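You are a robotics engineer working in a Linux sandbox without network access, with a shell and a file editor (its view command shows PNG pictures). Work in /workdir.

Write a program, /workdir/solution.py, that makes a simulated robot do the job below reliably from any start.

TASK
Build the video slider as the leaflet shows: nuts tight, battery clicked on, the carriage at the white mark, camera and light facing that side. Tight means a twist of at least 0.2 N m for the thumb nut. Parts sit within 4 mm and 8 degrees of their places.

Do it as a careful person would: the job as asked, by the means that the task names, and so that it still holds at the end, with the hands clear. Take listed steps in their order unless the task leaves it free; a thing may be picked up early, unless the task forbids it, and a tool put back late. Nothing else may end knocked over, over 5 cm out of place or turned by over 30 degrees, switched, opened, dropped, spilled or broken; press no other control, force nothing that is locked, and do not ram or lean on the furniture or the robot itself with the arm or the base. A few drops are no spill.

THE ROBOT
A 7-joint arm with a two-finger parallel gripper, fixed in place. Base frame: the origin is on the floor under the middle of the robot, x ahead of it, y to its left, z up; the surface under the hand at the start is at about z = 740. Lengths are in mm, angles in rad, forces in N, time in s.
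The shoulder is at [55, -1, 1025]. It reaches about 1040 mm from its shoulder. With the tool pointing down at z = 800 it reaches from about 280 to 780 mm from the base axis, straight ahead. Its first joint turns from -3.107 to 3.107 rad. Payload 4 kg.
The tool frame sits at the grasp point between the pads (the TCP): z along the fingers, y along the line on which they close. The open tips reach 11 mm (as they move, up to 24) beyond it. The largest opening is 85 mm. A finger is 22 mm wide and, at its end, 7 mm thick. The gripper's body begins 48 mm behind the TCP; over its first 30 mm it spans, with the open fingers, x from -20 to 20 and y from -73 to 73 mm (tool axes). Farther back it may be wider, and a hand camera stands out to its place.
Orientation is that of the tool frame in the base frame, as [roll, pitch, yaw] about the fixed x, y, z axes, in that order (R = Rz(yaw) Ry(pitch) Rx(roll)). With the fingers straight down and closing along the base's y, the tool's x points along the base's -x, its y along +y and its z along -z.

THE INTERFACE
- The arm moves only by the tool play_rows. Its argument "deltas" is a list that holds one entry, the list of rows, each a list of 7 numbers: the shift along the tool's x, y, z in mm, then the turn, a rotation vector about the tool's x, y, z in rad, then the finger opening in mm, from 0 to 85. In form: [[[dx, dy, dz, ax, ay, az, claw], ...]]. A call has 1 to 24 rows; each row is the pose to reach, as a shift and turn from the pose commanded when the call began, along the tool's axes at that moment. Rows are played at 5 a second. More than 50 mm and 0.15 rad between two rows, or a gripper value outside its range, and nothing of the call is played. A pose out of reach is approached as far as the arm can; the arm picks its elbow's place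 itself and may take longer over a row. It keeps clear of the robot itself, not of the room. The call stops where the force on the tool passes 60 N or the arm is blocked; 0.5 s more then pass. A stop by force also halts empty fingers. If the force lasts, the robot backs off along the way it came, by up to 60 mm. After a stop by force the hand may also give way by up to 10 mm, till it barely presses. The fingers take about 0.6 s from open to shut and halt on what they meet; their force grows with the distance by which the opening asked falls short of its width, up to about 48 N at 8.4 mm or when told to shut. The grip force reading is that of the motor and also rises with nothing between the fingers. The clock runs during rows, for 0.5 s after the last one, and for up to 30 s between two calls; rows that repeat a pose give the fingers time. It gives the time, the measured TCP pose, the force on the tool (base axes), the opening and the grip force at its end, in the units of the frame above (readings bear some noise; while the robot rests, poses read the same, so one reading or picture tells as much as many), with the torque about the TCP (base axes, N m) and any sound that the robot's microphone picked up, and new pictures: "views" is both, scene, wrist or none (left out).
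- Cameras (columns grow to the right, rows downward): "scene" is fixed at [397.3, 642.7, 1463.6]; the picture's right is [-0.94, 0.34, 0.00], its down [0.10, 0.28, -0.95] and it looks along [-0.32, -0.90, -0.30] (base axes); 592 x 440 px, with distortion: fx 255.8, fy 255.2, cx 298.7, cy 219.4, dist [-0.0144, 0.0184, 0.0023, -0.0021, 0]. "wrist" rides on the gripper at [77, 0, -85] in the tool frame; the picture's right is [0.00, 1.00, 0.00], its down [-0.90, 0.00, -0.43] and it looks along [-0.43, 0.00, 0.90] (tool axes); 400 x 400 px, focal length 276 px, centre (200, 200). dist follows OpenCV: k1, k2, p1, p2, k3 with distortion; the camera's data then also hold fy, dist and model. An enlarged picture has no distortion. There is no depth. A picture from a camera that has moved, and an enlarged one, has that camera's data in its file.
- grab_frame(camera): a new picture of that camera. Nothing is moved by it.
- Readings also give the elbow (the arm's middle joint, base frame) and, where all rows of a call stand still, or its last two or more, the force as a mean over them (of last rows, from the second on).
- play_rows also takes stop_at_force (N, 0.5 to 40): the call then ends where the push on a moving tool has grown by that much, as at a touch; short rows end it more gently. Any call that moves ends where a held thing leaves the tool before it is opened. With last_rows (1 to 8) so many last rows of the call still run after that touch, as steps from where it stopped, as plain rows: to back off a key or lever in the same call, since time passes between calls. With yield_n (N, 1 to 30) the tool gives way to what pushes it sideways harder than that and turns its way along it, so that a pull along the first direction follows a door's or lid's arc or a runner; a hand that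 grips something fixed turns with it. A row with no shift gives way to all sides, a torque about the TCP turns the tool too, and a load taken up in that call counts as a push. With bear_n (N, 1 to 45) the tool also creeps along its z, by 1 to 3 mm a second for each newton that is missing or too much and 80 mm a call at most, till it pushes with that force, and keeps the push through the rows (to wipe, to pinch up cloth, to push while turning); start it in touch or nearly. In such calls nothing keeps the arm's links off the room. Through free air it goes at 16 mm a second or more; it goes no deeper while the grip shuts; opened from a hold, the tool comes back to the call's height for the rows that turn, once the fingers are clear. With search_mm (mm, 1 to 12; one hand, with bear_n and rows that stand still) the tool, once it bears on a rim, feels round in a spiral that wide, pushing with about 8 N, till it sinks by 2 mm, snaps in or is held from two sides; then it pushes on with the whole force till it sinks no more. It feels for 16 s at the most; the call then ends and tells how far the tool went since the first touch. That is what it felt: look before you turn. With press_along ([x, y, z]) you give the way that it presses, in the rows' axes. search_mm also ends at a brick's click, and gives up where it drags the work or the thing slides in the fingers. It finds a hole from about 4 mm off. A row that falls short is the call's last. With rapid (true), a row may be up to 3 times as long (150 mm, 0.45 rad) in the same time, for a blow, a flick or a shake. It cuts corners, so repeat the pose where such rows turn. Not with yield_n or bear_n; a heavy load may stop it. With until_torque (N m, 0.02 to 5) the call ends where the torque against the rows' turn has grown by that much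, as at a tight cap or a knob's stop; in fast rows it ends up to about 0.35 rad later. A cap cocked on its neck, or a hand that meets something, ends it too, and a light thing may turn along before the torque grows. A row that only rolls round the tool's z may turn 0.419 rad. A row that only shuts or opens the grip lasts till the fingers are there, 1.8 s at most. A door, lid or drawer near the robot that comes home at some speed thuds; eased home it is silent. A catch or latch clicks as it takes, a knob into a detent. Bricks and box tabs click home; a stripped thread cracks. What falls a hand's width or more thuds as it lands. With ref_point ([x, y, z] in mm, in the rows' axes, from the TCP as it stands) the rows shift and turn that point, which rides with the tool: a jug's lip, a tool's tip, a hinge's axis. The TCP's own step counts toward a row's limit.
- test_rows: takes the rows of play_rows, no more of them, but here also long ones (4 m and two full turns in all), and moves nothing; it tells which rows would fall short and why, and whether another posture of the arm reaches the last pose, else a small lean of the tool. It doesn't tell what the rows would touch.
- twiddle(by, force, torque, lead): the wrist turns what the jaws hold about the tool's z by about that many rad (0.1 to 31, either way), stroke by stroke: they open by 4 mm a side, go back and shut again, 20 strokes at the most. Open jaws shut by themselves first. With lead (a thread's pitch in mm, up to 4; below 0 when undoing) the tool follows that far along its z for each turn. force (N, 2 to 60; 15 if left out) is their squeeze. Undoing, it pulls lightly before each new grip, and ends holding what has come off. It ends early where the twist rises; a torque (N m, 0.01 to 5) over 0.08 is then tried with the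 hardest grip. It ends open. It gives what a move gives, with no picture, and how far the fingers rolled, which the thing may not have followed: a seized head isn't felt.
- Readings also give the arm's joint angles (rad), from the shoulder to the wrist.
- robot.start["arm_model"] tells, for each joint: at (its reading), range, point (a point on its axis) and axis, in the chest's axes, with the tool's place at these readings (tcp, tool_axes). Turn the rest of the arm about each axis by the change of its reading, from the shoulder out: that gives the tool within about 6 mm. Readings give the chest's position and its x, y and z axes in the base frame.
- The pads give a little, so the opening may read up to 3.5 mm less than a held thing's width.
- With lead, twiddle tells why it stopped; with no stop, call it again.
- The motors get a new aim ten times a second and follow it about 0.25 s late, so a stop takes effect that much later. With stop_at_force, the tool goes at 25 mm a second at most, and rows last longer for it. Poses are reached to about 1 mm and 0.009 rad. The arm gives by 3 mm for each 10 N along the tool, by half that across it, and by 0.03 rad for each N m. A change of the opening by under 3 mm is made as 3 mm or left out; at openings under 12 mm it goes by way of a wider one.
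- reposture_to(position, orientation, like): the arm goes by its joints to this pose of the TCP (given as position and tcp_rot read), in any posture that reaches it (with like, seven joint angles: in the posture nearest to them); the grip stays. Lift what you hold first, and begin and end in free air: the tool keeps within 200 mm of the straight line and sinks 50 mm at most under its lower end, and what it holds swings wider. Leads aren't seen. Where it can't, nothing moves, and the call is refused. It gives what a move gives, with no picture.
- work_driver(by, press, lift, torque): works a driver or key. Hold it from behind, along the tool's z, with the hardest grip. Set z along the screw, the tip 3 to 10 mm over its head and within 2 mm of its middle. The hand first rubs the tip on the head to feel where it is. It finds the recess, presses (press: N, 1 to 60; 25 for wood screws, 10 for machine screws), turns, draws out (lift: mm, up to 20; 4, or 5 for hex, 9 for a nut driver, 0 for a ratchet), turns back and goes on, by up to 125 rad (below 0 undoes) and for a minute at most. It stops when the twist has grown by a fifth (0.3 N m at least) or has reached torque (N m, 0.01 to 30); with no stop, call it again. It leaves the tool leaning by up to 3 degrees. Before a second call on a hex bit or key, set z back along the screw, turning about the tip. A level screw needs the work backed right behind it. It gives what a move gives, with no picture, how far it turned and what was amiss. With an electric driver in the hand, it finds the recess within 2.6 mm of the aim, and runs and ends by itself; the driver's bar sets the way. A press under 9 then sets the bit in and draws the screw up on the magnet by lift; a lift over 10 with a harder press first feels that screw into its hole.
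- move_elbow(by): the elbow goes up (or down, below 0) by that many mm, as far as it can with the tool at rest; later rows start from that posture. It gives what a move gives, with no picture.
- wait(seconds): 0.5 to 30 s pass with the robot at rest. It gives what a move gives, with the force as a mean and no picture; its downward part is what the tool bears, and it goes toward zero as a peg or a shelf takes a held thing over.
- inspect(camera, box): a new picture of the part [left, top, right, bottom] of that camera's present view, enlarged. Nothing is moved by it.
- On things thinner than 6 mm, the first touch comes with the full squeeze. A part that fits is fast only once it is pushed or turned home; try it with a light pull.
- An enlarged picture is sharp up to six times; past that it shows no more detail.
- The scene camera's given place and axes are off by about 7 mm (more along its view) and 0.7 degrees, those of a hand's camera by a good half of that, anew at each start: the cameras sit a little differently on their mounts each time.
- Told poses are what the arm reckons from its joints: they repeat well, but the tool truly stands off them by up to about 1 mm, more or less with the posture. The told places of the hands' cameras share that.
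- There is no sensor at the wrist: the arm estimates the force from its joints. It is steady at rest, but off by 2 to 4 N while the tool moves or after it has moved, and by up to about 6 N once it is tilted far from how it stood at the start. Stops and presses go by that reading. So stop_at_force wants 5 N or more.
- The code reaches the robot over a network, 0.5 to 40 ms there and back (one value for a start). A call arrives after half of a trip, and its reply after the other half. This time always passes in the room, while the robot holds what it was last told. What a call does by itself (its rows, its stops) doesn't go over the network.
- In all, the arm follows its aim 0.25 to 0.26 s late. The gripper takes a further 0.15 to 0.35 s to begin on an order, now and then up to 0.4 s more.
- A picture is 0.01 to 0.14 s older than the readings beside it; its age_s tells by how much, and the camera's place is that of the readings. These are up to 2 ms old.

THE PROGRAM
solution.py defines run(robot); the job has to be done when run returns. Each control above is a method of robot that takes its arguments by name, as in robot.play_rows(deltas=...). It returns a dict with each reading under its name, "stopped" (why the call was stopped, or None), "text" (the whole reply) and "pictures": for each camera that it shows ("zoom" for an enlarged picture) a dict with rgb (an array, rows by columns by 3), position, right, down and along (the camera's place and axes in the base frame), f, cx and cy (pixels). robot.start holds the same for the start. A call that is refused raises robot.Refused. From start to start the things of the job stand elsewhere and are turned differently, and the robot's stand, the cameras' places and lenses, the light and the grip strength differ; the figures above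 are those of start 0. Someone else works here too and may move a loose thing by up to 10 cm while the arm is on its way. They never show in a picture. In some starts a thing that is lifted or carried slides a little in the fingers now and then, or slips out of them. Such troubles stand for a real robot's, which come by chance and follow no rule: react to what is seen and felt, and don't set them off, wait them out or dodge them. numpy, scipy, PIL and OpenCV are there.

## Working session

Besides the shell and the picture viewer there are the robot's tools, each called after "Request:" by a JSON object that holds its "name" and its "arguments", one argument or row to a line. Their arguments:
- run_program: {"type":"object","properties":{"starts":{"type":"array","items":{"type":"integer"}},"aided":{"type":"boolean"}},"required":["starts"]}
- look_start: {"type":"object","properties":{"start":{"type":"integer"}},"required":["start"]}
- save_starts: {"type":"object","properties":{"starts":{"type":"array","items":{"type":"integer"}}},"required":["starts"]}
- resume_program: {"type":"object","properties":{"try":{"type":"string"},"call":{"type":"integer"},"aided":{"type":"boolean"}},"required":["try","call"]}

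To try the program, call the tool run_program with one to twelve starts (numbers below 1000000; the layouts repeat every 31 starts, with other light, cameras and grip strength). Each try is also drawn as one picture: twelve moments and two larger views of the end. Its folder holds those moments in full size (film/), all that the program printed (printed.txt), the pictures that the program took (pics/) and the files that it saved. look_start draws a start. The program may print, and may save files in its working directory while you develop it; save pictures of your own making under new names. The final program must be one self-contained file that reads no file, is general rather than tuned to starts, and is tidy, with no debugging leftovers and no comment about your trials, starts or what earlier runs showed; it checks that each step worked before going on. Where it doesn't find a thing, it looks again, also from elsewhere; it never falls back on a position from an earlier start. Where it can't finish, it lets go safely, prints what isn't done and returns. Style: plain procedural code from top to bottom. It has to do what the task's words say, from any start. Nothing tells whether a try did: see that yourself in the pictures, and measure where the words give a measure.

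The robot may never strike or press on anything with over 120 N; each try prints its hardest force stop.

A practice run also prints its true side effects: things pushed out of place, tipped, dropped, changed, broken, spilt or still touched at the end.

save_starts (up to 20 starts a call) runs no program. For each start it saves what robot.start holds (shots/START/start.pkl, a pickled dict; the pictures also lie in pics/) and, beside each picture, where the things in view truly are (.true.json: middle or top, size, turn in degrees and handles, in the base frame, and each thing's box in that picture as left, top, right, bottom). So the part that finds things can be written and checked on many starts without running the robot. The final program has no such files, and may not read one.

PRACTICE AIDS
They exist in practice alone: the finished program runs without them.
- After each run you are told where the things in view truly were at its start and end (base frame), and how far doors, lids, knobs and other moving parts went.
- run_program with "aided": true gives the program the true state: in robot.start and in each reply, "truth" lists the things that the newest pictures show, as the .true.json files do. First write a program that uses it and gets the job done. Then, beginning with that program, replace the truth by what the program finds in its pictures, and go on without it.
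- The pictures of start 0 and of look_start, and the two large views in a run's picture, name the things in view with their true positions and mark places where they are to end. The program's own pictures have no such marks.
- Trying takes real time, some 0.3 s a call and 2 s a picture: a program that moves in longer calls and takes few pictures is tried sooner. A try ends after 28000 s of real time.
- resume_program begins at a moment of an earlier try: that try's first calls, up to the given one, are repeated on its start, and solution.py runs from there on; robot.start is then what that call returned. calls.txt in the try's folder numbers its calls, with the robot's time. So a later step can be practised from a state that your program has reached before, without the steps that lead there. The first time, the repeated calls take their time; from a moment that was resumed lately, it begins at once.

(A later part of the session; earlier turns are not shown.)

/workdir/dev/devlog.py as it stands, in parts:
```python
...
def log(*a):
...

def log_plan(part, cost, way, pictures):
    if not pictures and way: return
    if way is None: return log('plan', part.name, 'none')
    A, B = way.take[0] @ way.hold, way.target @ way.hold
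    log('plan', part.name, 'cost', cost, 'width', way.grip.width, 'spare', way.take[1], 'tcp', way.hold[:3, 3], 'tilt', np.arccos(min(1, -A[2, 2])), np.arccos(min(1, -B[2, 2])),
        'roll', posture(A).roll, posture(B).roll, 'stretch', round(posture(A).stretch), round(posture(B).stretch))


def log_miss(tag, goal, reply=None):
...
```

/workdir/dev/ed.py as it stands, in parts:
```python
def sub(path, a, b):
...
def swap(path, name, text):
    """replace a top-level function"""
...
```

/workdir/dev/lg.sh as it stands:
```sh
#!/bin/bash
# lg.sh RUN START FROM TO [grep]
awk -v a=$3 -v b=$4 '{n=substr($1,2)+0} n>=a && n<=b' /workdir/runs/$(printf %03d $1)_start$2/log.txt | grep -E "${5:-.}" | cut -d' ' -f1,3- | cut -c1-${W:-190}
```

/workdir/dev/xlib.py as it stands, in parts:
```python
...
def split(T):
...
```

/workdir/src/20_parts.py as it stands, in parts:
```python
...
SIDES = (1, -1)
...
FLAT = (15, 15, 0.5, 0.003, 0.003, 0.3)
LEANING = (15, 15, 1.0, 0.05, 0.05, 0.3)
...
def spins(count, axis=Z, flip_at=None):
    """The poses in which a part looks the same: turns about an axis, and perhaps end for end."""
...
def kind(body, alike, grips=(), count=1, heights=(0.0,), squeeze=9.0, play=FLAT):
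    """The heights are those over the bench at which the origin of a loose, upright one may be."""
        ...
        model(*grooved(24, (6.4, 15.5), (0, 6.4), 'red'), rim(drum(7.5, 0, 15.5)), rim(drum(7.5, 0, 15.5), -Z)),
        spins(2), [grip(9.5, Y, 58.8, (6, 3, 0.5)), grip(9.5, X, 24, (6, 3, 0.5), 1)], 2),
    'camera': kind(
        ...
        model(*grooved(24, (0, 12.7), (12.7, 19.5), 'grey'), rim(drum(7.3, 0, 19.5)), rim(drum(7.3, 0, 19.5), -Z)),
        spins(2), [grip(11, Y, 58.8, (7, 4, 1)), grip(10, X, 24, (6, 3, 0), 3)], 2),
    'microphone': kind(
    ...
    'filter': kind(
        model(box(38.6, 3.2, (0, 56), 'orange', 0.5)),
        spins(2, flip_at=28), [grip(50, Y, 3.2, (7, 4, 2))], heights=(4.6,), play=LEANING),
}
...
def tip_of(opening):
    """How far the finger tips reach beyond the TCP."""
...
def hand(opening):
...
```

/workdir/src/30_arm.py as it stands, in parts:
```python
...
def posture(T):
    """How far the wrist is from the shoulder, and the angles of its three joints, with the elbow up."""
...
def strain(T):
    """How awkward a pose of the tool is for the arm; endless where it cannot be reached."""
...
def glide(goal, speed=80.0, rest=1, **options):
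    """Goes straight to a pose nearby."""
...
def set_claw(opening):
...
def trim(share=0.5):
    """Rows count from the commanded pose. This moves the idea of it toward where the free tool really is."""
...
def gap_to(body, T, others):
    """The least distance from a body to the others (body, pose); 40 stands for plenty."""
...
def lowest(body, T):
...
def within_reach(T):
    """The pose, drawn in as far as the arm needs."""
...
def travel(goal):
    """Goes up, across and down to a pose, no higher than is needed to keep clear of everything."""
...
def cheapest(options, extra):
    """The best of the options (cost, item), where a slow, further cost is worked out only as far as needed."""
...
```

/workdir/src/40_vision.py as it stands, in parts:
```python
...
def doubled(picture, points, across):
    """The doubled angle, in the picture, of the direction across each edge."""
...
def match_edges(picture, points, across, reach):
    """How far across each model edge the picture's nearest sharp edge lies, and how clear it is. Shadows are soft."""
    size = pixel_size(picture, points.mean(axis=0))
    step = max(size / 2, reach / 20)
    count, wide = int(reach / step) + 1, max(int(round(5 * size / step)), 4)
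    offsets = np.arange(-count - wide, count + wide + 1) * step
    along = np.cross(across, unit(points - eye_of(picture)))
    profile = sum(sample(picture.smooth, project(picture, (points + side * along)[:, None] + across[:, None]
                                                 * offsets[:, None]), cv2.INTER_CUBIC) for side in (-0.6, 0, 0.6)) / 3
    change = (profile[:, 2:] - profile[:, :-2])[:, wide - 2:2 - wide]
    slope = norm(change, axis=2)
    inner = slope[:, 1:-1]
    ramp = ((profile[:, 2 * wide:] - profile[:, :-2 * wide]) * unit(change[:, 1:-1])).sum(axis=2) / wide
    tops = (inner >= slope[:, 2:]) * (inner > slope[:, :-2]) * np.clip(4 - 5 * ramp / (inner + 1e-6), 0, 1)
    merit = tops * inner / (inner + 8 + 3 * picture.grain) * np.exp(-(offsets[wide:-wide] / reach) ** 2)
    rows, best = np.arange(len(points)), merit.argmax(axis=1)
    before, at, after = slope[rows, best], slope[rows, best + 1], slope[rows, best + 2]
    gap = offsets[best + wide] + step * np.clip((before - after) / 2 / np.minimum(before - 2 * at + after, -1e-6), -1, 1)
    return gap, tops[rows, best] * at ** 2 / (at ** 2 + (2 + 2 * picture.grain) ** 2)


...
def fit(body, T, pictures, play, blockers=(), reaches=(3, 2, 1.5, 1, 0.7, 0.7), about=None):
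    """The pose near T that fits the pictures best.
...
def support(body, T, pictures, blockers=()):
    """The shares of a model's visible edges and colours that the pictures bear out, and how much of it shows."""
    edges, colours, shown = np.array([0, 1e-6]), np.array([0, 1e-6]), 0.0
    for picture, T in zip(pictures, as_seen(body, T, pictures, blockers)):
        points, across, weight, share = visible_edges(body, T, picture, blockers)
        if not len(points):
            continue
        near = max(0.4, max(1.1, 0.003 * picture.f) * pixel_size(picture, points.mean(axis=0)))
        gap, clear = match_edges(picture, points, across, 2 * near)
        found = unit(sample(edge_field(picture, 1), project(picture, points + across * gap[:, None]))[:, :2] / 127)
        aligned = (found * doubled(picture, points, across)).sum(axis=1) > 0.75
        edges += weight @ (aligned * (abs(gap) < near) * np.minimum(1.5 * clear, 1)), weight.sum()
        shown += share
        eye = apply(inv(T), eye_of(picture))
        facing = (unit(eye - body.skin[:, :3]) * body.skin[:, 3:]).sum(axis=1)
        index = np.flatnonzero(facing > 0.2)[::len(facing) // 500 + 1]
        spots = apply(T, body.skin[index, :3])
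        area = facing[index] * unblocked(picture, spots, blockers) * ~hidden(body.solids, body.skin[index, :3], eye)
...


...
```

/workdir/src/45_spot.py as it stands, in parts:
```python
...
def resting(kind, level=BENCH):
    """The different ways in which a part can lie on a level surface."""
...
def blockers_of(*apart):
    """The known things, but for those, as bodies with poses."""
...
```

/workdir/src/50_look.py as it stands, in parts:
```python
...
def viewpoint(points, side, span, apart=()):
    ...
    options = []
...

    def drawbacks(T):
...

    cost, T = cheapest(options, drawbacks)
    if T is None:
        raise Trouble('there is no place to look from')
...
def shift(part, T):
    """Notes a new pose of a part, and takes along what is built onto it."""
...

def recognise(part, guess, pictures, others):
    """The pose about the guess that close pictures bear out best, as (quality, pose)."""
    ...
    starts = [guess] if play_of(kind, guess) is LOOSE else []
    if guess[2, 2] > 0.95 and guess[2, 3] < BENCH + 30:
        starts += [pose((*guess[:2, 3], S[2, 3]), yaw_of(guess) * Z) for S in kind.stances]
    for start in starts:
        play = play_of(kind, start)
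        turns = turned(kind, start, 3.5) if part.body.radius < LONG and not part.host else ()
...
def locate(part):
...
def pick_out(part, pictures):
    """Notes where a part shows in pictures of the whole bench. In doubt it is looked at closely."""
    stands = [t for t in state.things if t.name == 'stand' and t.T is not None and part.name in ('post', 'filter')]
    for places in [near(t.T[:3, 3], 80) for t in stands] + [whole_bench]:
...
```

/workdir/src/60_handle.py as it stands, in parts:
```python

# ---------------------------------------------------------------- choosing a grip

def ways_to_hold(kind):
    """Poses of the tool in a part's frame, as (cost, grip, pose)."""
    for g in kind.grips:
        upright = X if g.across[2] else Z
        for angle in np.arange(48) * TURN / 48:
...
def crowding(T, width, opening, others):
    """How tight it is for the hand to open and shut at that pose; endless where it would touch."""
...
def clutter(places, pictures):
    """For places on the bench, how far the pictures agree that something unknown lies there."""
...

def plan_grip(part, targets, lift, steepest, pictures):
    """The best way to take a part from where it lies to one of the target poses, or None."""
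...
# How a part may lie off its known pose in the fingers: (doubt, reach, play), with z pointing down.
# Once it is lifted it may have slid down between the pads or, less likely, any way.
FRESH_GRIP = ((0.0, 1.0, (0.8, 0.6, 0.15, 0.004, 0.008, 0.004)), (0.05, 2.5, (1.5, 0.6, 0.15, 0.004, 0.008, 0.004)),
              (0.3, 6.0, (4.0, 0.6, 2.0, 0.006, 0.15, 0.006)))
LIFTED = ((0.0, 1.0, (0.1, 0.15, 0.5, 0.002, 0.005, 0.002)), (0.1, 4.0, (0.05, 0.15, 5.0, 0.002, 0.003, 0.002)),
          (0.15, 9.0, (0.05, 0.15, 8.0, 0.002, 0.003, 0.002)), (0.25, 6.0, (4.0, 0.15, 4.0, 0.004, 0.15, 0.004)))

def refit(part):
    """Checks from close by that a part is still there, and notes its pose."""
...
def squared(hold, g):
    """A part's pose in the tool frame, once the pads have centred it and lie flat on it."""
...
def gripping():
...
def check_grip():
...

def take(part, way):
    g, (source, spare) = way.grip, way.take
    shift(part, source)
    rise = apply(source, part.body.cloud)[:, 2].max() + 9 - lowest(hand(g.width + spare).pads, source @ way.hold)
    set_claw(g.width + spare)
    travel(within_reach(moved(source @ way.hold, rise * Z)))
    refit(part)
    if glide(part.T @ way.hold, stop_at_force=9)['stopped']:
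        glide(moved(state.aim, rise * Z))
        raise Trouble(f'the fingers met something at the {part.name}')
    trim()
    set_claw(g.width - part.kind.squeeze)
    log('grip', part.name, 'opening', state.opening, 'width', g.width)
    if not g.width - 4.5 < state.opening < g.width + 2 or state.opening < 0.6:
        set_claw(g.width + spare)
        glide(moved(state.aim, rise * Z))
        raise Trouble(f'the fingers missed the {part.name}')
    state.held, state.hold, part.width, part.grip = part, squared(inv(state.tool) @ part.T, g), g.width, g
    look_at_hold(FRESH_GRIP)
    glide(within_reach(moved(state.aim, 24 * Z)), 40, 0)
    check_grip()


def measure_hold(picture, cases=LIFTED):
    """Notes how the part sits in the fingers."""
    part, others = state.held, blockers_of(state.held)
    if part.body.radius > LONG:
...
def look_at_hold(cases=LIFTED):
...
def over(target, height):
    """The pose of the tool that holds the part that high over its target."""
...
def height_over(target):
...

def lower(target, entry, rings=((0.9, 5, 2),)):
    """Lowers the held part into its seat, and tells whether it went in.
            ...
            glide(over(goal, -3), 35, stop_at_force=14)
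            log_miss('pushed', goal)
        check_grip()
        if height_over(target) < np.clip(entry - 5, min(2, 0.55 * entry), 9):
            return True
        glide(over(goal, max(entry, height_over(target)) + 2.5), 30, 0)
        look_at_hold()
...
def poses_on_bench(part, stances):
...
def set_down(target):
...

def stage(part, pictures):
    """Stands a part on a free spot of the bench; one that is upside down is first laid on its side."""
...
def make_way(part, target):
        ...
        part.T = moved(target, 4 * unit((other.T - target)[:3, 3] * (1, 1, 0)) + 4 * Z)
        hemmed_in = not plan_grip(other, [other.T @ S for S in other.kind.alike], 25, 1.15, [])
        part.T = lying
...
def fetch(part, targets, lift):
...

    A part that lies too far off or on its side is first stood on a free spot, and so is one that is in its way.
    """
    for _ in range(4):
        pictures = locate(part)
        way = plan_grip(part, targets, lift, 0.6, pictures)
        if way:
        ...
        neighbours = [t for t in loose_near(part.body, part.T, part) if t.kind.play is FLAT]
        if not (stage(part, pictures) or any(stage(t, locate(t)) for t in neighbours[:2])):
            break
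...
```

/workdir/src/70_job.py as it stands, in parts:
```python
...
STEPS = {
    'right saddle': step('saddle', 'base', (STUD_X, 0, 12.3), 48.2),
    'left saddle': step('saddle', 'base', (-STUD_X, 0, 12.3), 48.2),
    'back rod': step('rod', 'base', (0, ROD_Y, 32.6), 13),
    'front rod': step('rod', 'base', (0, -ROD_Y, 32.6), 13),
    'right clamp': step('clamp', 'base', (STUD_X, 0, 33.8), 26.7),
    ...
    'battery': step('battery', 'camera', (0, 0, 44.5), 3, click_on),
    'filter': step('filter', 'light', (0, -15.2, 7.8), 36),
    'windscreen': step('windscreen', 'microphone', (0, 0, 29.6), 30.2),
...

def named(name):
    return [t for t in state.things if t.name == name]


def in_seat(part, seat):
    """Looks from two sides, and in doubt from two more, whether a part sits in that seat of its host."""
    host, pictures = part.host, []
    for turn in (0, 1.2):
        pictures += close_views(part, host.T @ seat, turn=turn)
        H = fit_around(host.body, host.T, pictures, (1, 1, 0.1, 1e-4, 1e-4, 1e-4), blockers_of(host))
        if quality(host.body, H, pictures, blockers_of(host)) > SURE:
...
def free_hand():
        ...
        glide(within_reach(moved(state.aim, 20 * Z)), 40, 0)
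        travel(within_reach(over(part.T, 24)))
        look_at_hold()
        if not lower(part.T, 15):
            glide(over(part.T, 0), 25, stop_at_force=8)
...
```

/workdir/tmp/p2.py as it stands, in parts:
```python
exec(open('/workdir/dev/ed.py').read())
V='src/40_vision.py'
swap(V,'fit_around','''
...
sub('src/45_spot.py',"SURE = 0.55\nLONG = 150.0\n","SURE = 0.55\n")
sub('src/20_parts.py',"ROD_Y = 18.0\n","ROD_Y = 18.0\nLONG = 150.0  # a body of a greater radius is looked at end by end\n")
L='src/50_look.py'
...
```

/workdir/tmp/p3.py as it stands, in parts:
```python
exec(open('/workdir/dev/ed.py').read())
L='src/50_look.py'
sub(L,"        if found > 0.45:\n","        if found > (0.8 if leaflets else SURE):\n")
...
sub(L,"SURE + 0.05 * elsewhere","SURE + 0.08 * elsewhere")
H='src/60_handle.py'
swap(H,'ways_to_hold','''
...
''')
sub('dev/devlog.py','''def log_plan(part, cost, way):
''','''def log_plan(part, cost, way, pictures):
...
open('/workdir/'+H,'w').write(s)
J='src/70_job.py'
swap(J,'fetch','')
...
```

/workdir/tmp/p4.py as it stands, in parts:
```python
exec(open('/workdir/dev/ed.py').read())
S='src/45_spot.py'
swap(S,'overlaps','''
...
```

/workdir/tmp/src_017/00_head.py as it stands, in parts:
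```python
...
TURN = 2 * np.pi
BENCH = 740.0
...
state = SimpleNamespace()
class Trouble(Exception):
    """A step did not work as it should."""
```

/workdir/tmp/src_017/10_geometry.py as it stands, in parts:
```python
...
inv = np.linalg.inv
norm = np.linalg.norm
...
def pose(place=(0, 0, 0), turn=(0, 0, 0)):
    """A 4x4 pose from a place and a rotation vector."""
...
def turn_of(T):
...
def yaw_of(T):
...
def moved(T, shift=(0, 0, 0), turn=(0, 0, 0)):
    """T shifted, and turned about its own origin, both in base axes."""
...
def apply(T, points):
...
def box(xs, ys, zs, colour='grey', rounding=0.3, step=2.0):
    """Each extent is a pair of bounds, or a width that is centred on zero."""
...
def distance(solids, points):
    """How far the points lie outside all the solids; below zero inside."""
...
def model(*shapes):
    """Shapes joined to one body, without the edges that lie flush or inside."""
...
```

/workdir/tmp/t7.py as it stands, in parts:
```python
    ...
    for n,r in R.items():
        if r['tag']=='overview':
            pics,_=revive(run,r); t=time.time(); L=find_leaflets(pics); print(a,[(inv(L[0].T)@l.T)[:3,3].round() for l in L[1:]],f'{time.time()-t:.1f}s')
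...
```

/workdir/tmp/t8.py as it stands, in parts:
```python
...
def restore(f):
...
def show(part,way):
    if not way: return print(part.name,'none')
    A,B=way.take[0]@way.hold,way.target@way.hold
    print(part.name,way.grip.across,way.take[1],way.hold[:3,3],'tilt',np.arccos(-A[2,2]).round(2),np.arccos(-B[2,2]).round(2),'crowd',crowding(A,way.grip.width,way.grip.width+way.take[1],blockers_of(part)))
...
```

```bash
cd /workdir; dev/lg.sh 18 0 639 700 "above|landed" | cut -c1-90 | head -24; OMP_NUM_THREADS=1 python3 dev/show.py 18:0 113,114,115,116,123,124,166,167 4 1; cat > tmp/t9.py <<'E'
__name__='x'
exec(open('/workdir/tmp/t8.py').read())
restore('/workdir/runs/018_start12/state_475.pkl')
part=[t for t in named('clamp') if t.host is None][0]
print([(t.name,t.T[:3,3].round()) for t in state.things if t.T is not None and (norm(t.T[:3,3]-part.T[:3,3])<200 or t.name=='leaflet')])
rows=[]
for c,g,h in ways_to_hold(part.kind):
    for S in part.kind.alike:
        T=part.T@S@h; tilt=np.arccos(-T[2,2])
        if tilt<1.15 and abs(T[2,1])<.55:
            p=posture(moved(T,25*Z))
            if p.stretch<731: rows.append((g.width,round(tilt,2),c,round(p.stretch),round(p.roll,2),round(p.swivel,2),round(p.bend,2),round(crowding(T,g.width,g.width+8,blockers_of(part)),2)))
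for r in sorted(set(rows))[:30:2]: print(*r)
E
OMP_NUM_THREADS=1 python3 tmp/t9.py
```

```text
#640 above [0.05 0.05 18.35] [-3 1 -2] F (1.00 -5.10 -0.60) op 16.00 
#641 landed [-0.05 1.23 14.36] [2 1 -1] F (0.50 -3.60 2.80) op 16.00 
#645 above [0.41 -0.81 17.89] [-7 -4 5] F (2.30 -2.00 -2.20) op 16.00 
#646 landed [-0.51 0.95 15.4] [1 -2 3] F (0.50 -2.30 4.50) op 16.00 
#649 above [-0.01 -0.55 18.09] [-5 -4 3] F (1.10 -3.20 -1.60) op 16.00 
#650 landed [-0.58 1.23 15.3] [2 -2 4] F (2.20 -2.20 3.40) op 16.00 
#653 above [0.43 -0.36 17.98] [-4 -4 3] F (1.30 -2.50 -1.00) op 16.00 
#654 landed [-0.13 0.83 14.59] [-0 -2 4] F (2.20 -3.10 4.60) op 16.00 
#657 above [0.2 -0.04 18.28] [3 -1 4] F (1.40 -2.20 0.00) op 16.00 
#658 landed [-0.05 1.33 15.38] [2 3 -7] F (1.10 -2.30 5.30) op 16.00 
#661 above [-0.18 0.51 18.28] [-4 2 -7] F (0.60 -2.50 -2.10) op 16.00 
#662 landed [-0.98 1.49 15.59] [4 6 3] F (0.80 -2.60 3.80) op 16.00 
#671 above [-0.56 -0.38 17.85] [-2 1 -2] F (0.10 -1.20 1.40) op 16.00 
#672 landed [-0.52 0.98 14.66] [2 1 -3] F (-0.30 -0.60 4.70) op 16.00 
#675 above [-0.29 0.32 18.47] [-2 1 -2] F (1.90 -1.40 1.90) op 16.00 
#676 landed [0.11 0.76 15.78] [2 1 -1] F (2.40 -2.00 6.50) op 16.00 
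#679 above [-0.5 0.17 18.26] [0 -0 -3] F (2.50 -1.30 -0.20) op 16.00 
#680 landed [-0.64 1.39 15.77] [7 3 7] F (0.20 -0.70 5.60) op 16.00 
#683 above [0.03 0.27 17.66] [2 1 7] F (0.30 -0.80 0.00) op 16.00 
#684 landed [-0.37 0.9 15.76] [7 -0 -3] F (0.10 -2.60 6.80) op 16.00 
#687 above [-0.24 0.52 18.25] [4 1 -3] F (0.20 -2.50 -0.80) op 16.00 
#688 landed [0.17 0.91 14.76] [7 1 -3] F (0.10 -2.80 3.30) op 16.00 
#691 above [-0.94 0.27 18.12] [2 1 -3] F (1.80 -4.40 -0.60) op 16.00 
#692 landed [-0.55 0.23 15.42] [-0 1 8] F (1.80 -4.60 3.60) op 16.00 
[('leaflet', array([ 644., -415.,  743.])), ('leaflet', array([  82., -948.,  744.])), ('clamp', array([ 834., -225.,  740.]))]
24 0.39 1.0 695 -2.59 0.21 0.92 inf
24 0.39 1.3 695 -2.59 0.21 0.92 inf
24 0.39 1.6 694 -2.59 0.21 0.92 inf
24 0.52 1.0 660 -2.41 0.39 0.65 inf
24 0.52 1.3 659 -2.41 0.39 0.65 inf
24 0.52 1.6 658 -2.41 0.39 0.65 inf
24 0.65 1.0 628 -2.06 0.73 0.45 inf
24 0.65 1.3 626 -2.05 0.73 0.45 inf
24 0.65 1.6 625 -2.05 0.73 0.45 inf
24 0.79 1.0 600 -1.45 1.32 0.38 inf
24 0.79 1.3 598 -1.45 1.32 0.38 inf
24 0.79 1.6 596 -1.44 1.32 0.38 inf
24 0.92 1.0 577 -0.87 1.88 0.45 inf
24 0.92 1.3 575 -0.87 1.88 0.45 inf
24 0.92 1.6 573 -0.86 1.89 0.46 inf
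```

View /workdir/tmp/a.png

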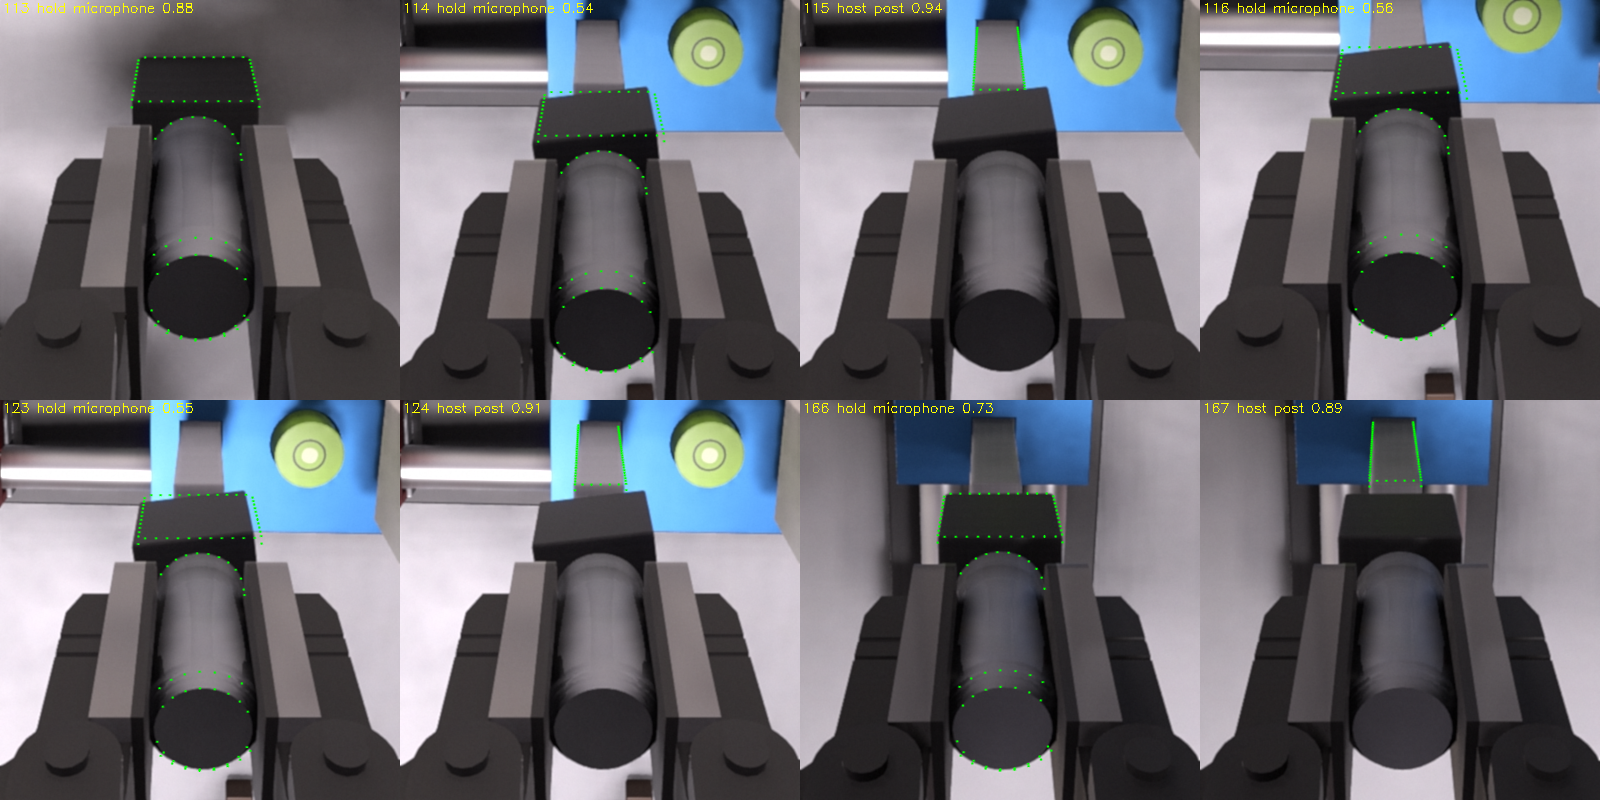

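```bash
cd /workdir; cat > tmp/t9.py <<'E'
__name__='x'
exec(open('/workdir/tmp/t8.py').read())
restore('/workdir/runs/018_start12/state_475.pkl')
part=[t for t in named('clamp') if t.host is None][0]
rows=[]
for c,g,h in ways_to_hold(part.kind):
    for S in part.kind.alike[:1]:
        T=part.T@S@h; tilt=np.arccos(-T[2,2])
        if tilt<.7 and abs(T[2,1])<.55:
            p=posture(moved(T,25*Z)); sh=hand(g.width+8)
            if p.stretch<745: rows.append((g.width,round(tilt,2),c,round(p.stretch),round(p.roll,2),round(p.swivel,2),[(round(gap_to(b,T,blockers_of(part))),round(lowest(b,T)-BENCH)) for b in (sh.pads,sh.rest)]))
for r in sorted(rows): print(*r)
E
OMP_NUM_THREADS=1 python3 tmp/t9.py; python3 - <<'E'
import glob,cv2,numpy as np
fs=sorted(glob.glob('/workdir/runs/018_start12/pics/*wrist.png'),key=lambda f:int(f.split('/')[-1].split('_')[0]))
ims=[cv2.imread(f) for f in fs[10:14]]
cv2.imwrite('/workdir/tmp/a.png',np.hstack(ims))
E
```

```text
24 0.26 1.0 733 -2.7 0.11 [(23, 2), (-2, 8)]
24 0.26 1.0 733 0.44 0.11 [(23, 2), (-2, 8)]
24 0.26 1.3 733 -2.7 0.11 [(23, 5), (-2, 11)]
24 0.26 1.3 733 0.44 0.11 [(23, 5), (-2, 11)]
24 0.26 1.6 732 -2.7 0.11 [(23, 7), (-1, 13)]
24 0.26 1.6 732 0.44 0.11 [(23, 7), (-1, 13)]
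24 0.39 1.0 695 -2.59 0.21 [(22, 1), (-3, 7)]
24 0.39 1.0 695 0.55 0.21 [(22, 1), (-3, 7)]
24 0.39 1.3 695 -2.59 0.21 [(22, 3), (-2, 10)]
24 0.39 1.3 695 0.55 0.21 [(22, 3), (-2, 10)]
24 0.39 1.6 694 -2.59 0.21 [(22, 6), (-2, 12)]
24 0.39 1.6 694 0.55 0.21 [(22, 6), (-2, 12)]
24 0.52 1.0 660 -2.41 0.39 [(21, 0), (-3, 6)]
24 0.52 1.0 660 0.73 0.39 [(21, 0), (-3, 6)]
24 0.52 1.3 659 -2.41 0.39 [(21, 2), (-2, 8)]
24 0.52 1.3 659 0.73 0.39 [(21, 2), (-2, 8)]
24 0.52 1.6 658 -2.41 0.39 [(21, 4), (-1, 11)]
24 0.52 1.6 658 0.74 0.39 [(21, 4), (-1, 11)]
24 0.65 1.0 628 -2.06 0.73 [(20, -1), (-2, 5)]
24 0.65 1.0 628 1.08 0.73 [(20, -1), (-2, 5)]
24 0.65 1.3 626 -2.05 0.73 [(20, 1), (-2, 7)]
24 0.65 1.3 626 1.09 0.73 [(20, 1), (-2, 7)]
24 0.65 1.6 625 -2.05 0.73 [(20, 3), (-1, 9)]
24 0.65 1.6 625 1.09 0.73 [(20, 3), (-1, 9)]
```

View /workdir/tmp/a.png

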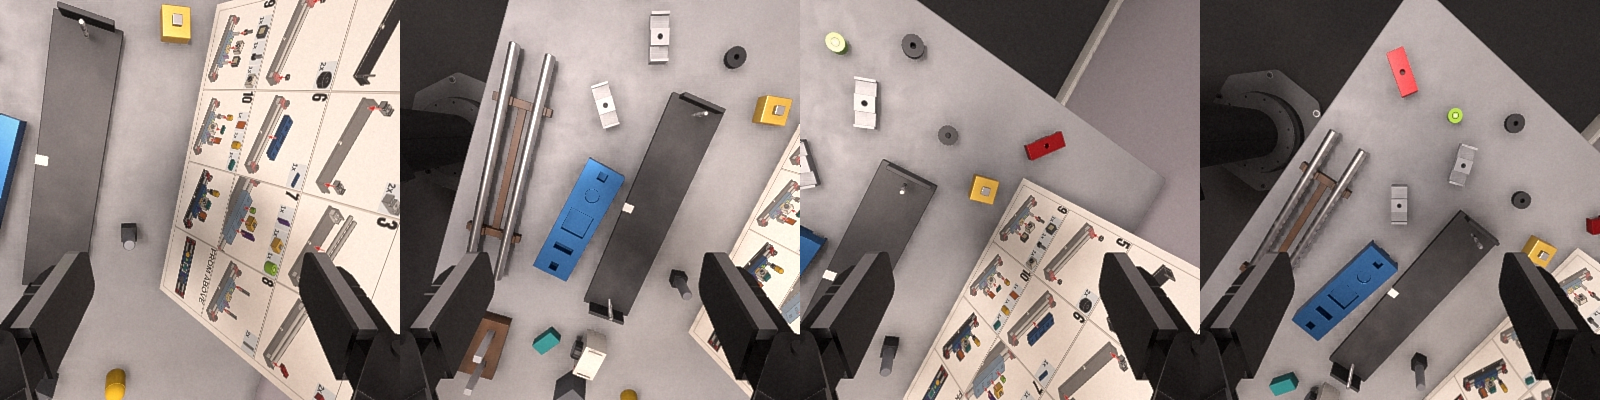

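```bash
cd /workdir && cat > tmp/p5.py <<'E'
exec(open('/workdir/dev/ed.py').read())
V='src/40_vision.py'; H='src/60_handle.py'; P='src/20_parts.py'; L='src/50_look.py'; J='src/70_job.py'; G='src/10_geometry.py'
swap(V,'rays_of','')
sub(V,'''        aligned = (found * doubled(picture, points, across)).sum(axis=1) > 0.75
''','''        ways = doubled(picture, points, across)
        aligned = (found * ways).sum(axis=1) > 0.75
        weight = weight / (1.2 + ways @ (weight @ ways) / (weight.sum() + 1e-6))
''')
sub(V,'''    """The shares of a model's visible edges and colours that the pictures bear out, and how much of it shows."""''','''    """The shares of a model's visible edges and colours that the pictures bear out, and how much of it shows.

    Edges that run across most of the others count more.
    """''')
sub(V,'''    gap = offsets[best + wide] + step * np.clip((before - after) / 2 / np.minimum(before - 2 * at + after, -1e-6), -1, 1)
''','''    between = (before - after) / 2 / np.minimum(before - 2 * at + after, -1e-6)
    gap = offsets[best + wide] + step * np.clip(between, -1, 1)
''')
sub(L,"    cost, T = cheapest(options, drawbacks)\n","    T = cheapest(options, drawbacks)[1]\n")
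swap(P,'grip','''
def grip(height, across, width, depths, cost=0.0, aside=0.0):
    """Two opposite faces to hold at that height, and how far beyond it the finger tips may go."""
    middle = height * Z + aside * np.cross(across, Z)
    return SimpleNamespace(middle=middle, across=across, width=width, depths=depths, cost=cost)
''')
swap(P,'kind','''
def kind(body, alike, grips=(), count=1, heights=(0.0,), squeeze=9.0, play=FLAT, stiff=False):
    """The heights are those over the bench at which a loose, upright one may be. A stiff one is a push fit."""
    return SimpleNamespace(body=body, alike=alike, grips=grips, count=count, squeeze=squeeze, play=play, stiff=stiff,
                           stances=[pose(Z * (BENCH + height)) for height in heights])
''')
sub(P,'''spins(2), [grip(9.5, Y, 58.8, (6, 3, 0.5)), grip(9.5, X, 24, (6, 3, 0.5), 1)], 2),''','''spins(2), [grip(9.5, Y, 58.8, (6, 3, 0.5)), grip(9.5, X, 24, (6, 3, 0.5), 1),
                   *(grip(9.5, X, 24, (3, 0.5), 2.5, 19 * s) for s in SIDES)], 2),''')
sub(P,'''spins(2), [grip(11, Y, 58.8, (7, 4, 1)), grip(10, X, 24, (6, 3, 0), 3)], 2),''','''spins(2), [grip(11, Y, 58.8, (7, 4, 1)), grip(10, X, 24, (6, 3, 0), 3),
                   *(grip(7, X, 24, (3, 1), 4, 19 * s) for s in SIDES)], 2),''')
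sub(P,'''        model(box(38.6, 3.2, (0, 56), 'orange', 0.5)),
        spins(2, flip_at=28), [grip(50, Y, 3.2, (7, 4, 2))], heights=(4.6,), play=LEANING),''','''        model(box(38.6, 3.2, (0, 56), 'orange', 0.5, 1.2)),
        spins(2, flip_at=28), [grip(50, Y, 3.2, (7, 4, 2))], heights=(4.6,), play=LEANING, stiff=True),''')
sub(L,'''    if guess[2, 2] > 0.95 and guess[2, 3] < BENCH + 30:
        starts += [pose((*guess[:2, 3], S[2, 3]), yaw_of(guess) * Z) for S in kind.stances]
''','''    if guess[2, 2] > 0.95 and guess[2, 3] < BENCH + 30:
        stances = kind.stances[:1] if in_stand(guess) else kind.stances
        starts += [pose((*guess[:2, 3], S[2, 3]), yaw_of(guess) * Z) for S in stances]
''')
sub(L,'''def recognise(''','''def named(name):
    return [t for t in state.things if t.name == name]


def in_stand(T):
    foot = np.array([*T[:2, 3], BENCH + 10])
    return any(distance(t.body.solids, apply(inv(t.T), foot)) < 0 for t in named('stand') if t.T is not None)


def recognise(''')
swap(J,'named','')
sub(L,"[t for t in state.things if t.name == 'stand' and t.T is not None and part.name in ('post', 'filter')]","[t for t in named('stand') if t.T is not None and part.name in ('post', 'filter')]")
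sub(H,'''# Once it is lifted it may have slid down between the pads or, less likely, any way.''','''# Once it is lifted it may have slid down between the pads, rolled between them or, less likely, moved any way.''')
sub(H,'''          (0.15, 9.0, (0.05, 0.15, 8.0, 0.002, 0.003, 0.002)), (0.25, 6.0, (4.0, 0.15, 4.0, 0.004, 0.15, 0.004)))''','''          (0.15, 9.0, (0.05, 0.15, 8.0, 0.002, 0.003, 0.002)), (0.15, 3.0, (0.3, 0.15, 0.5, 0.002, 0.005, 0.2)),
          (0.22, 2.5, (2.0, 0.15, 2.0, 0.004, 0.1, 0.004)), (0.25, 6.0, (4.0, 0.15, 4.0, 0.004, 0.15, 0.05)))''')
swap(H,'plan_grip','''
def plan_grip(part, targets, lift, steepest, pictures, skews=(0 * X,)):
    """The best way to take a part from where it lies to one of the target poses, or None.

    A skew is a turn of the tool off the part's faces, which the shutting fingers take out of it.
    """
    others = blockers_of(part)
    sources = np.array([part.T @ S for S in part.kind.alike])

    def ends(poses, hold, limit, lift):
        tools = poses @ hold
        tilts = np.arccos(np.clip(-tools[:, 2, 2], -1, 1))
        usable = (tilts < limit) & (abs(tools[:, 2, 1]) < 0.55)
        return [(max(strain(T), strain(moved(T, lift * Z))) + 1.5 * tilt ** 2 + 6 * T[2, 1] ** 2, U)
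                for U, T, tilt in zip(poses[usable], tools[usable], tilts[usable])]

    def taking(way, source, spare):
        T, width, cloud = source @ way.approach, way.grip.width, part.body.cloud
        if (distance(hand(width).rest.solids, apply(inv(way.hold), cloud)).min() < -0.5
                or distance(hand(width + spare).pads.solids, apply(inv(way.approach), cloud)).min() < 1.5):
            return np.inf
        tips = apply(T, hand(width + spare).pads.cloud) * (1, 1, 0) + Z * BENCH
        return crowding(T, width, width + spare, others) + 2 * clutter(tips, pictures).mean()

    def tightness(way):
        width = way.grip.width
        takes = [(c + extra, (U, spare)) for c, U in way.takes for spare, extra in ((15, 0), (8, 0.4))]
        cost, way.take = cheapest(takes, lambda take: taking(way, *take))
        if cost == np.inf:
            return cost
        more, way.target = cheapest(way.puts, lambda U: crowding(U @ way.hold, width, width + 7, others))
        return cost + more - way.ease

    options = []
    for cost, g, hold in ways_to_hold(part.kind):
        puts = ends(np.array(targets), hold, steepest, lift)
        for skew in skews if puts else ():
            approach = hold @ pose(tip_of(g.width) * Z, skew) @ pose(-tip_of(g.width) * Z)
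            takes = ends(sources, approach, 1.15, 25)
            if takes:
                ease = min(takes, key=first)[0] + min(puts, key=first)[0]
                way = SimpleNamespace(grip=g, hold=hold, approach=approach, takes=takes, puts=puts, ease=ease)
                options.append((cost + ease + 3 * norm(skew), way))
    way = cheapest(options, tightness)[1]
    log_plan(part, way, pictures)
    return way
''')
sub('dev/devlog.py',"def log_plan(part, cost, way, pictures):","def log_plan(part, way, pictures):")
sub('dev/devlog.py',"'cost', cost, ","'skew', turn_of(inv(way.hold) @ way.approach), ")
sub('dev/devlog.py',"A, B = way.take[0] @ way.hold,","A, B = way.take[0] @ way.approach,")
swap(H,'take','''
def take(part, way):
    """Grips a part and lifts it clear of whatever it stands in."""
    g, (source, spare) = way.grip, way.take
    shift(part, source)
    above = source @ way.approach
    rise = apply(source, part.body.cloud)[:, 2].max() + 9 - lowest(hand(g.width + spare).pads, above)
    set_claw(g.width + spare)
    travel(within_reach(moved(above, rise * Z)))
    refit(part)
    if glide(part.T @ way.approach, stop_at_force=9)['stopped']:
        glide(within_reach(moved(state.aim, rise * Z)))
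        raise Trouble(f'the fingers met something at the {part.name}')
    trim()
    set_claw(g.width - part.kind.squeeze)
    log('grip', part.name, 'opening', state.opening, 'width', g.width)
    if not g.width - 4.5 < state.opening < g.width + 2.5 or state.opening < 0.6:
        set_claw(g.width + spare)
        glide(within_reach(moved(state.aim, rise * Z)))
        raise Trouble(f'the fingers missed the {part.name}')
    state.held, state.hold, part.width, part.grip = part, squared(inv(state.tool) @ part.T, g), g.width, g
    look_at_hold(FRESH_GRIP)
    part.depth = next((h for h in range(0, 60, 4) if gap_to(part.body, moved(part.T, h * Z), blockers_of(part)) > 2), 15)
    glide(within_reach(moved(state.aim, max(part.depth + 6, 24) * Z)), 40, 0)
    check_grip()
''')
sub(H,'''            log_miss('pushed', goal)
        check_grip()
''','''            log_miss('pushed', goal)
        if state.held.kind.stiff and height_over(target) < entry - 5:
            push_home(goal)
        check_grip()
''')
sub(H,'''def lower(target''','''def push_home(target):
    """Pushes a push fit on, step by step, until it is at its seat or the push is firm."""
    for _ in range(24):
        push = glide(moved(state.aim, -3 * Z), 20)['wrist_force'][2]
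        log_miss('forced', target)
        if push > 40 or push > 18 and height_over(target) < 1 or height_over(target) < -3 or not gripping():
            return


def lower(target''')
swap(H,'stage','''
def stage(part, pictures, skews=(0 * X,)):
    """Stands a part on a free spot of the bench; one that is upside down is first laid on its side."""
    if not within_grasp(part, skews):
        return False
    spots = poses_on_bench(part, resting(part.kind))
    for wanted in ([T for T in spots if T[2, 2] > 0.9], [T for T in spots if abs(T[2, 2]) < 0.1]):
        way = plan_grip(part, wanted, 20, 1.15, pictures, skews) if wanted else None
        if way:
            take(part, way)
            set_down(way.target)
            return True
    return False
''')
sub(H,'''def stage(part''','''def within_grasp(part, skews=(0 * X,)):
    aloft = [moved(part.T @ S, 250 * Z - 0.3 * (part.T[:3, 3] - state.centre)) for S in part.kind.alike]
    return plan_grip(part, aloft, 0, 1.15, [], skews) is not None


def stage(part''')
sub(H,"hemmed_in = not plan_grip(other, [other.T @ S for S in other.kind.alike], 25, 1.15, [])","hemmed_in = not within_grasp(other)")
sub(H,"        if not (stage(part, pictures) or any(stage(t, locate(t)) for t in neighbours[:2])):","        if not (stage(part, pictures) or stage(part, pictures, SKEWS) or any(stage(t, locate(t)) for t in neighbours)):")
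sub(H,'''# ---------------------------------------------------------------- choosing a grip

''','''# ---------------------------------------------------------------- choosing a grip

SKEWS = [lean * X + twist * Z for lean in (0, 0.12, -0.12, 0.25, -0.25) for twist in (0, 0.25, -0.25)]


''')
sub(J,"(0, -15.2, 7.8), 36)","(0, -15.2, 6), 37.8)")
sub(J,'''        travel(within_reach(over(part.T, 24)))
        look_at_hold()
        if not lower(part.T, 15):''','''        travel(within_reach(over(part.T, part.depth + 20)))
        look_at_hold()
        if not lower(part.T, max(part.depth - 3, 8)):''')
E
python3 tmp/p5.py; sed -i "s/^        if r\['tag'\]=='overview':/        if 0:/" tmp/t7.py; sed -i "s/way.take\[0\]@way.hold/way.take[0]@way.approach/" tmp/t8.py; OMP_NUM_THREADS=1 python3 tmp/t7.py | sed 's/np.float64//g'; cat > tmp/t9.py <<'E'
__name__='x'
exec(open('/workdir/tmp/t8.py').read())
restore('/workdir/runs/018_start12/state_264.pkl'); state.centre=state.things[1].T[:3,3]
part=[t for t in named('clamp') if t.host is None][0]
for sk in ((0*X,),SKEWS):
    t=time.time(); print(within_grasp(part,sk),time.time()-t)
E
OMP_NUM_THREADS=1 python3 tmp/t9.py
```

```text
17:5 14 saddle 0.12 0.12
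17:7 16 clamp 0.42 0.49
17:7 17 clamp 0.52 0.5
base 13 [0.8, 0.81, 0.81, 0.82, 0.82] 0.83
rod 28 [0.74, 0.76, 0.77, 0.77, 0.77] 0.81
camera 9 [0.78, 0.84, 0.84, 0.85, 0.86] 0.86
post 16 [0.92, 0.94, 0.94, 0.95, 0.95] 0.95
saddle 15 [0.12, 0.84, 0.85, 0.85, 0.86] 0.89
clamp 16 [0.49, 0.5, 0.88, 0.9, 0.92] 0.945
nut 17 [0.78, 0.8, 0.8, 0.8, 0.81] 0.85
carriage 7 [0.85, 0.89, 0.89, 0.93, 0.93] 0.93
level 8 [1.0, 1.0, 1.0, 1.0, 1.0] 1.0
riser 8 [0.94, 0.95, 0.95, 0.98, 0.98] 0.98
drive 6 [0.9, 0.94, 0.94, 0.96, 0.98] 0.95
light 7 [0.91, 0.93, 0.94, 0.95, 0.96] 0.95
microphone 11 [0.86, 0.88, 0.88, 0.89, 0.89] 0.9
battery 5 [0.9, 0.99, 0.99, 0.99, 1.0] 0.99
filter 11 [0.91, 0.92, 0.93, 0.93, 0.96] 0.96
windscreen 6 [0.98, 0.98, 0.98, 0.98, 0.99] 0.98
stand 1 [0.94] 0.94
True 1.198112964630127
True 2.1012258529663086
```

```bash
cd /workdir && cat > tmp/p6.py <<'E'
exec(open('/workdir/dev/ed.py').read())
V='src/40_vision.py'; H='src/60_handle.py'; P='src/20_parts.py'; L='src/50_look.py'; J='src/70_job.py'; S='src/45_spot.py'
swap(H,'within_grasp','')
sub(H,'''def plan_grip(part, targets, lift, steepest, pictures, skews=(0 * X,)):
    """The best way to take a part from where it lies to one of the target poses, or None.
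''','''def plan_grip(part, targets=None, lift=20, steepest=1.15, pictures=(), skews=SKEWS[:1]):
    """The best way to take a part from where it lies, and on to one of the targets if there are any; else None.
''')
sub(H,"        puts = ends(np.array(targets), hold, steepest, lift)\n","        puts = ends(np.array(targets), hold, steepest, lift) if targets else [(0.0, None)]\n")
sub(H,'''        if cost == np.inf:
            return cost
''','''        if cost == np.inf or not targets:
            return cost - way.ease
''')
sub(H,"def stage(part, pictures, skews=(0 * X,)):","def stage(part, pictures, skews=SKEWS[:1]):")
sub(H,"    if not within_grasp(part, skews):","    if not plan_grip(part, skews=skews):")
sub(H,"not within_grasp(other)","not plan_grip(other)")
sub(H,"way = plan_grip(part, targets, lift, 0.6, pictures)","way = plan_grip(part, targets, lift, 1.6 if part.name == 'filter' else 0.6, pictures)")
sub(H,'''    A part that lies too far off or on its side is first stood on a free spot, and so is one that is in its way.
''','''    A part that lies too far off or on its side is first stood on a free spot, and so is one that is in its way.
    The filter is too thin to stand: if it lies flat, it goes in with the hand level.
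''')
sub(P,"[grip(50, Y, 3.2, (7, 4, 2))], heights=(4.6,), play=LEANING, stiff=True),","[grip(50, Y, 3.2, (7, 4, 2)), grip(52, X, 38.6, (0.5, 0, -0.6), 3)],\n        heights=(4.6,), play=LEANING, stiff=True),")
E
python3 tmp/p6.py; cp tmp/t8.py dev/plan.py; cat > dev/mc.py <<'E'
"""Monte-Carlo: can parts be gripped at the places seen in the layouts?"""
__name__='x'
exec(open('/workdir/dev/plan.py').read())
rng=np.random.default_rng(int(sys.argv[1])); from collections import Counter; C=Counter()
small=['saddle','clamp','nut','level','riser','drive','camera','light','microphone','battery','windscreen']
t0=time.time()
for run in sorted(glob.glob('/workdir/runs/01[678]_*')):
    fs=sorted(glob.glob(run+'/state_*.pkl'),key=lambda f:int(f.split('_')[-1][:-4]))
    if len(fs)<21: continue
    restore(fs[0]); places=[t.T[:3,3] for t in state.things if t.name in small and t.T is not None]
    places=sorted(places,key=lambda p:-norm(p[:2]))[:5]
    for k,(title,job) in enumerate(STEPS.items()):
        if job.name not in small or title.startswith('left'): continue
        restore(fs[k]); part=[t for t in named(job.name) if t.host is None][0]
        state.things=[t for t in state.things if t is part or t.host is not None or t.name not in small]
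        for _ in range(50):
            p=places[rng.integers(5)]+rng.normal(0,30,3)
            part.T=pose((*p[:2],BENCH),Z*rng.uniform(0,TURN))
            if gap_to(part.body,part.T,blockers_of(part))>18 and norm(p[:2]-(58,0))<930: break
        if plan_grip(part): C['ok']+=1; continue
        r='skew' if plan_grip(part,skews=SKEWS) else 'NONE'; C[r]+=1
        B=state.things[1].T; Lf=named('leaflet')[0].T
        print(run[-11:],title,r,'r',round(norm(p[:2]-(58,0))),'base',apply(inv(B),p)[:2].round(),'leaflet',apply(inv(pose(Lf[:3,3],Z*yaw_of(Lf))),p)[:2].round(),flush=True)
print(C,time.time()-t0)
E
(OMP_NUM_THREADS=1 python3 dev/mc.py 1 > tmp/o1.txt & OMP_NUM_THREADS=1 python3 dev/mc.py 2 > tmp/o2.txt; wait); cat tmp/o1.txt tmp/o2.txt
```

```text
/017_start7 camera skew r 873 base [-208.  197.] leaflet [-264.  124.]
/017_start8 camera skew r 755 base [258.  28.] leaflet [188. -94.]
018_start10 camera NONE r 836 base [-299.  202.] leaflet [-266.   63.]
018_start11 camera skew r 809 base [354. 115.] leaflet [413. -53.]
018_start35 camera skew r 812 base [383.  30.] leaflet [327. -43.]
018_start35 light skew r 803 base [377.  22.] leaflet [322. -51.]
Counter({'ok': 115, 'skew': 5, 'NONE': 1}) 29.856775045394897
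/017_start4 right clamp NONE r 860 base [330.  82.] leaflet [261.  31.]
/017_start4 drive skew r 871 base [358.  85.] leaflet [291.  33.]
/017_start6 right saddle skew r 778 base [-214.  204.] leaflet [-264.   57.]
/017_start7 riser skew r 812 base [-220.  131.] leaflet [-291.   63.]
/017_start7 battery skew r 911 base [344. 183.] leaflet [268. -26.]
018_start10 right saddle skew r 853 base [243. 206.] leaflet [275.  46.]
018_start10 right clamp skew r 920 base [-354.  273.] leaflet [-319.  135.]
018_start10 camera skew r 787 base [244. 134.] leaflet [274. -26.]
018_start10 light skew r 776 base [236. 126.] leaflet [266. -34.]
018_start11 camera NONE r 860 base [287. 198.] leaflet [348.  32.]
018_start14 right saddle skew r 805 base [241. 162.] leaflet [255.  41.]
Counter({'ok': 110, 'skew': 9, 'NONE': 2}) 58.13768649101257
```

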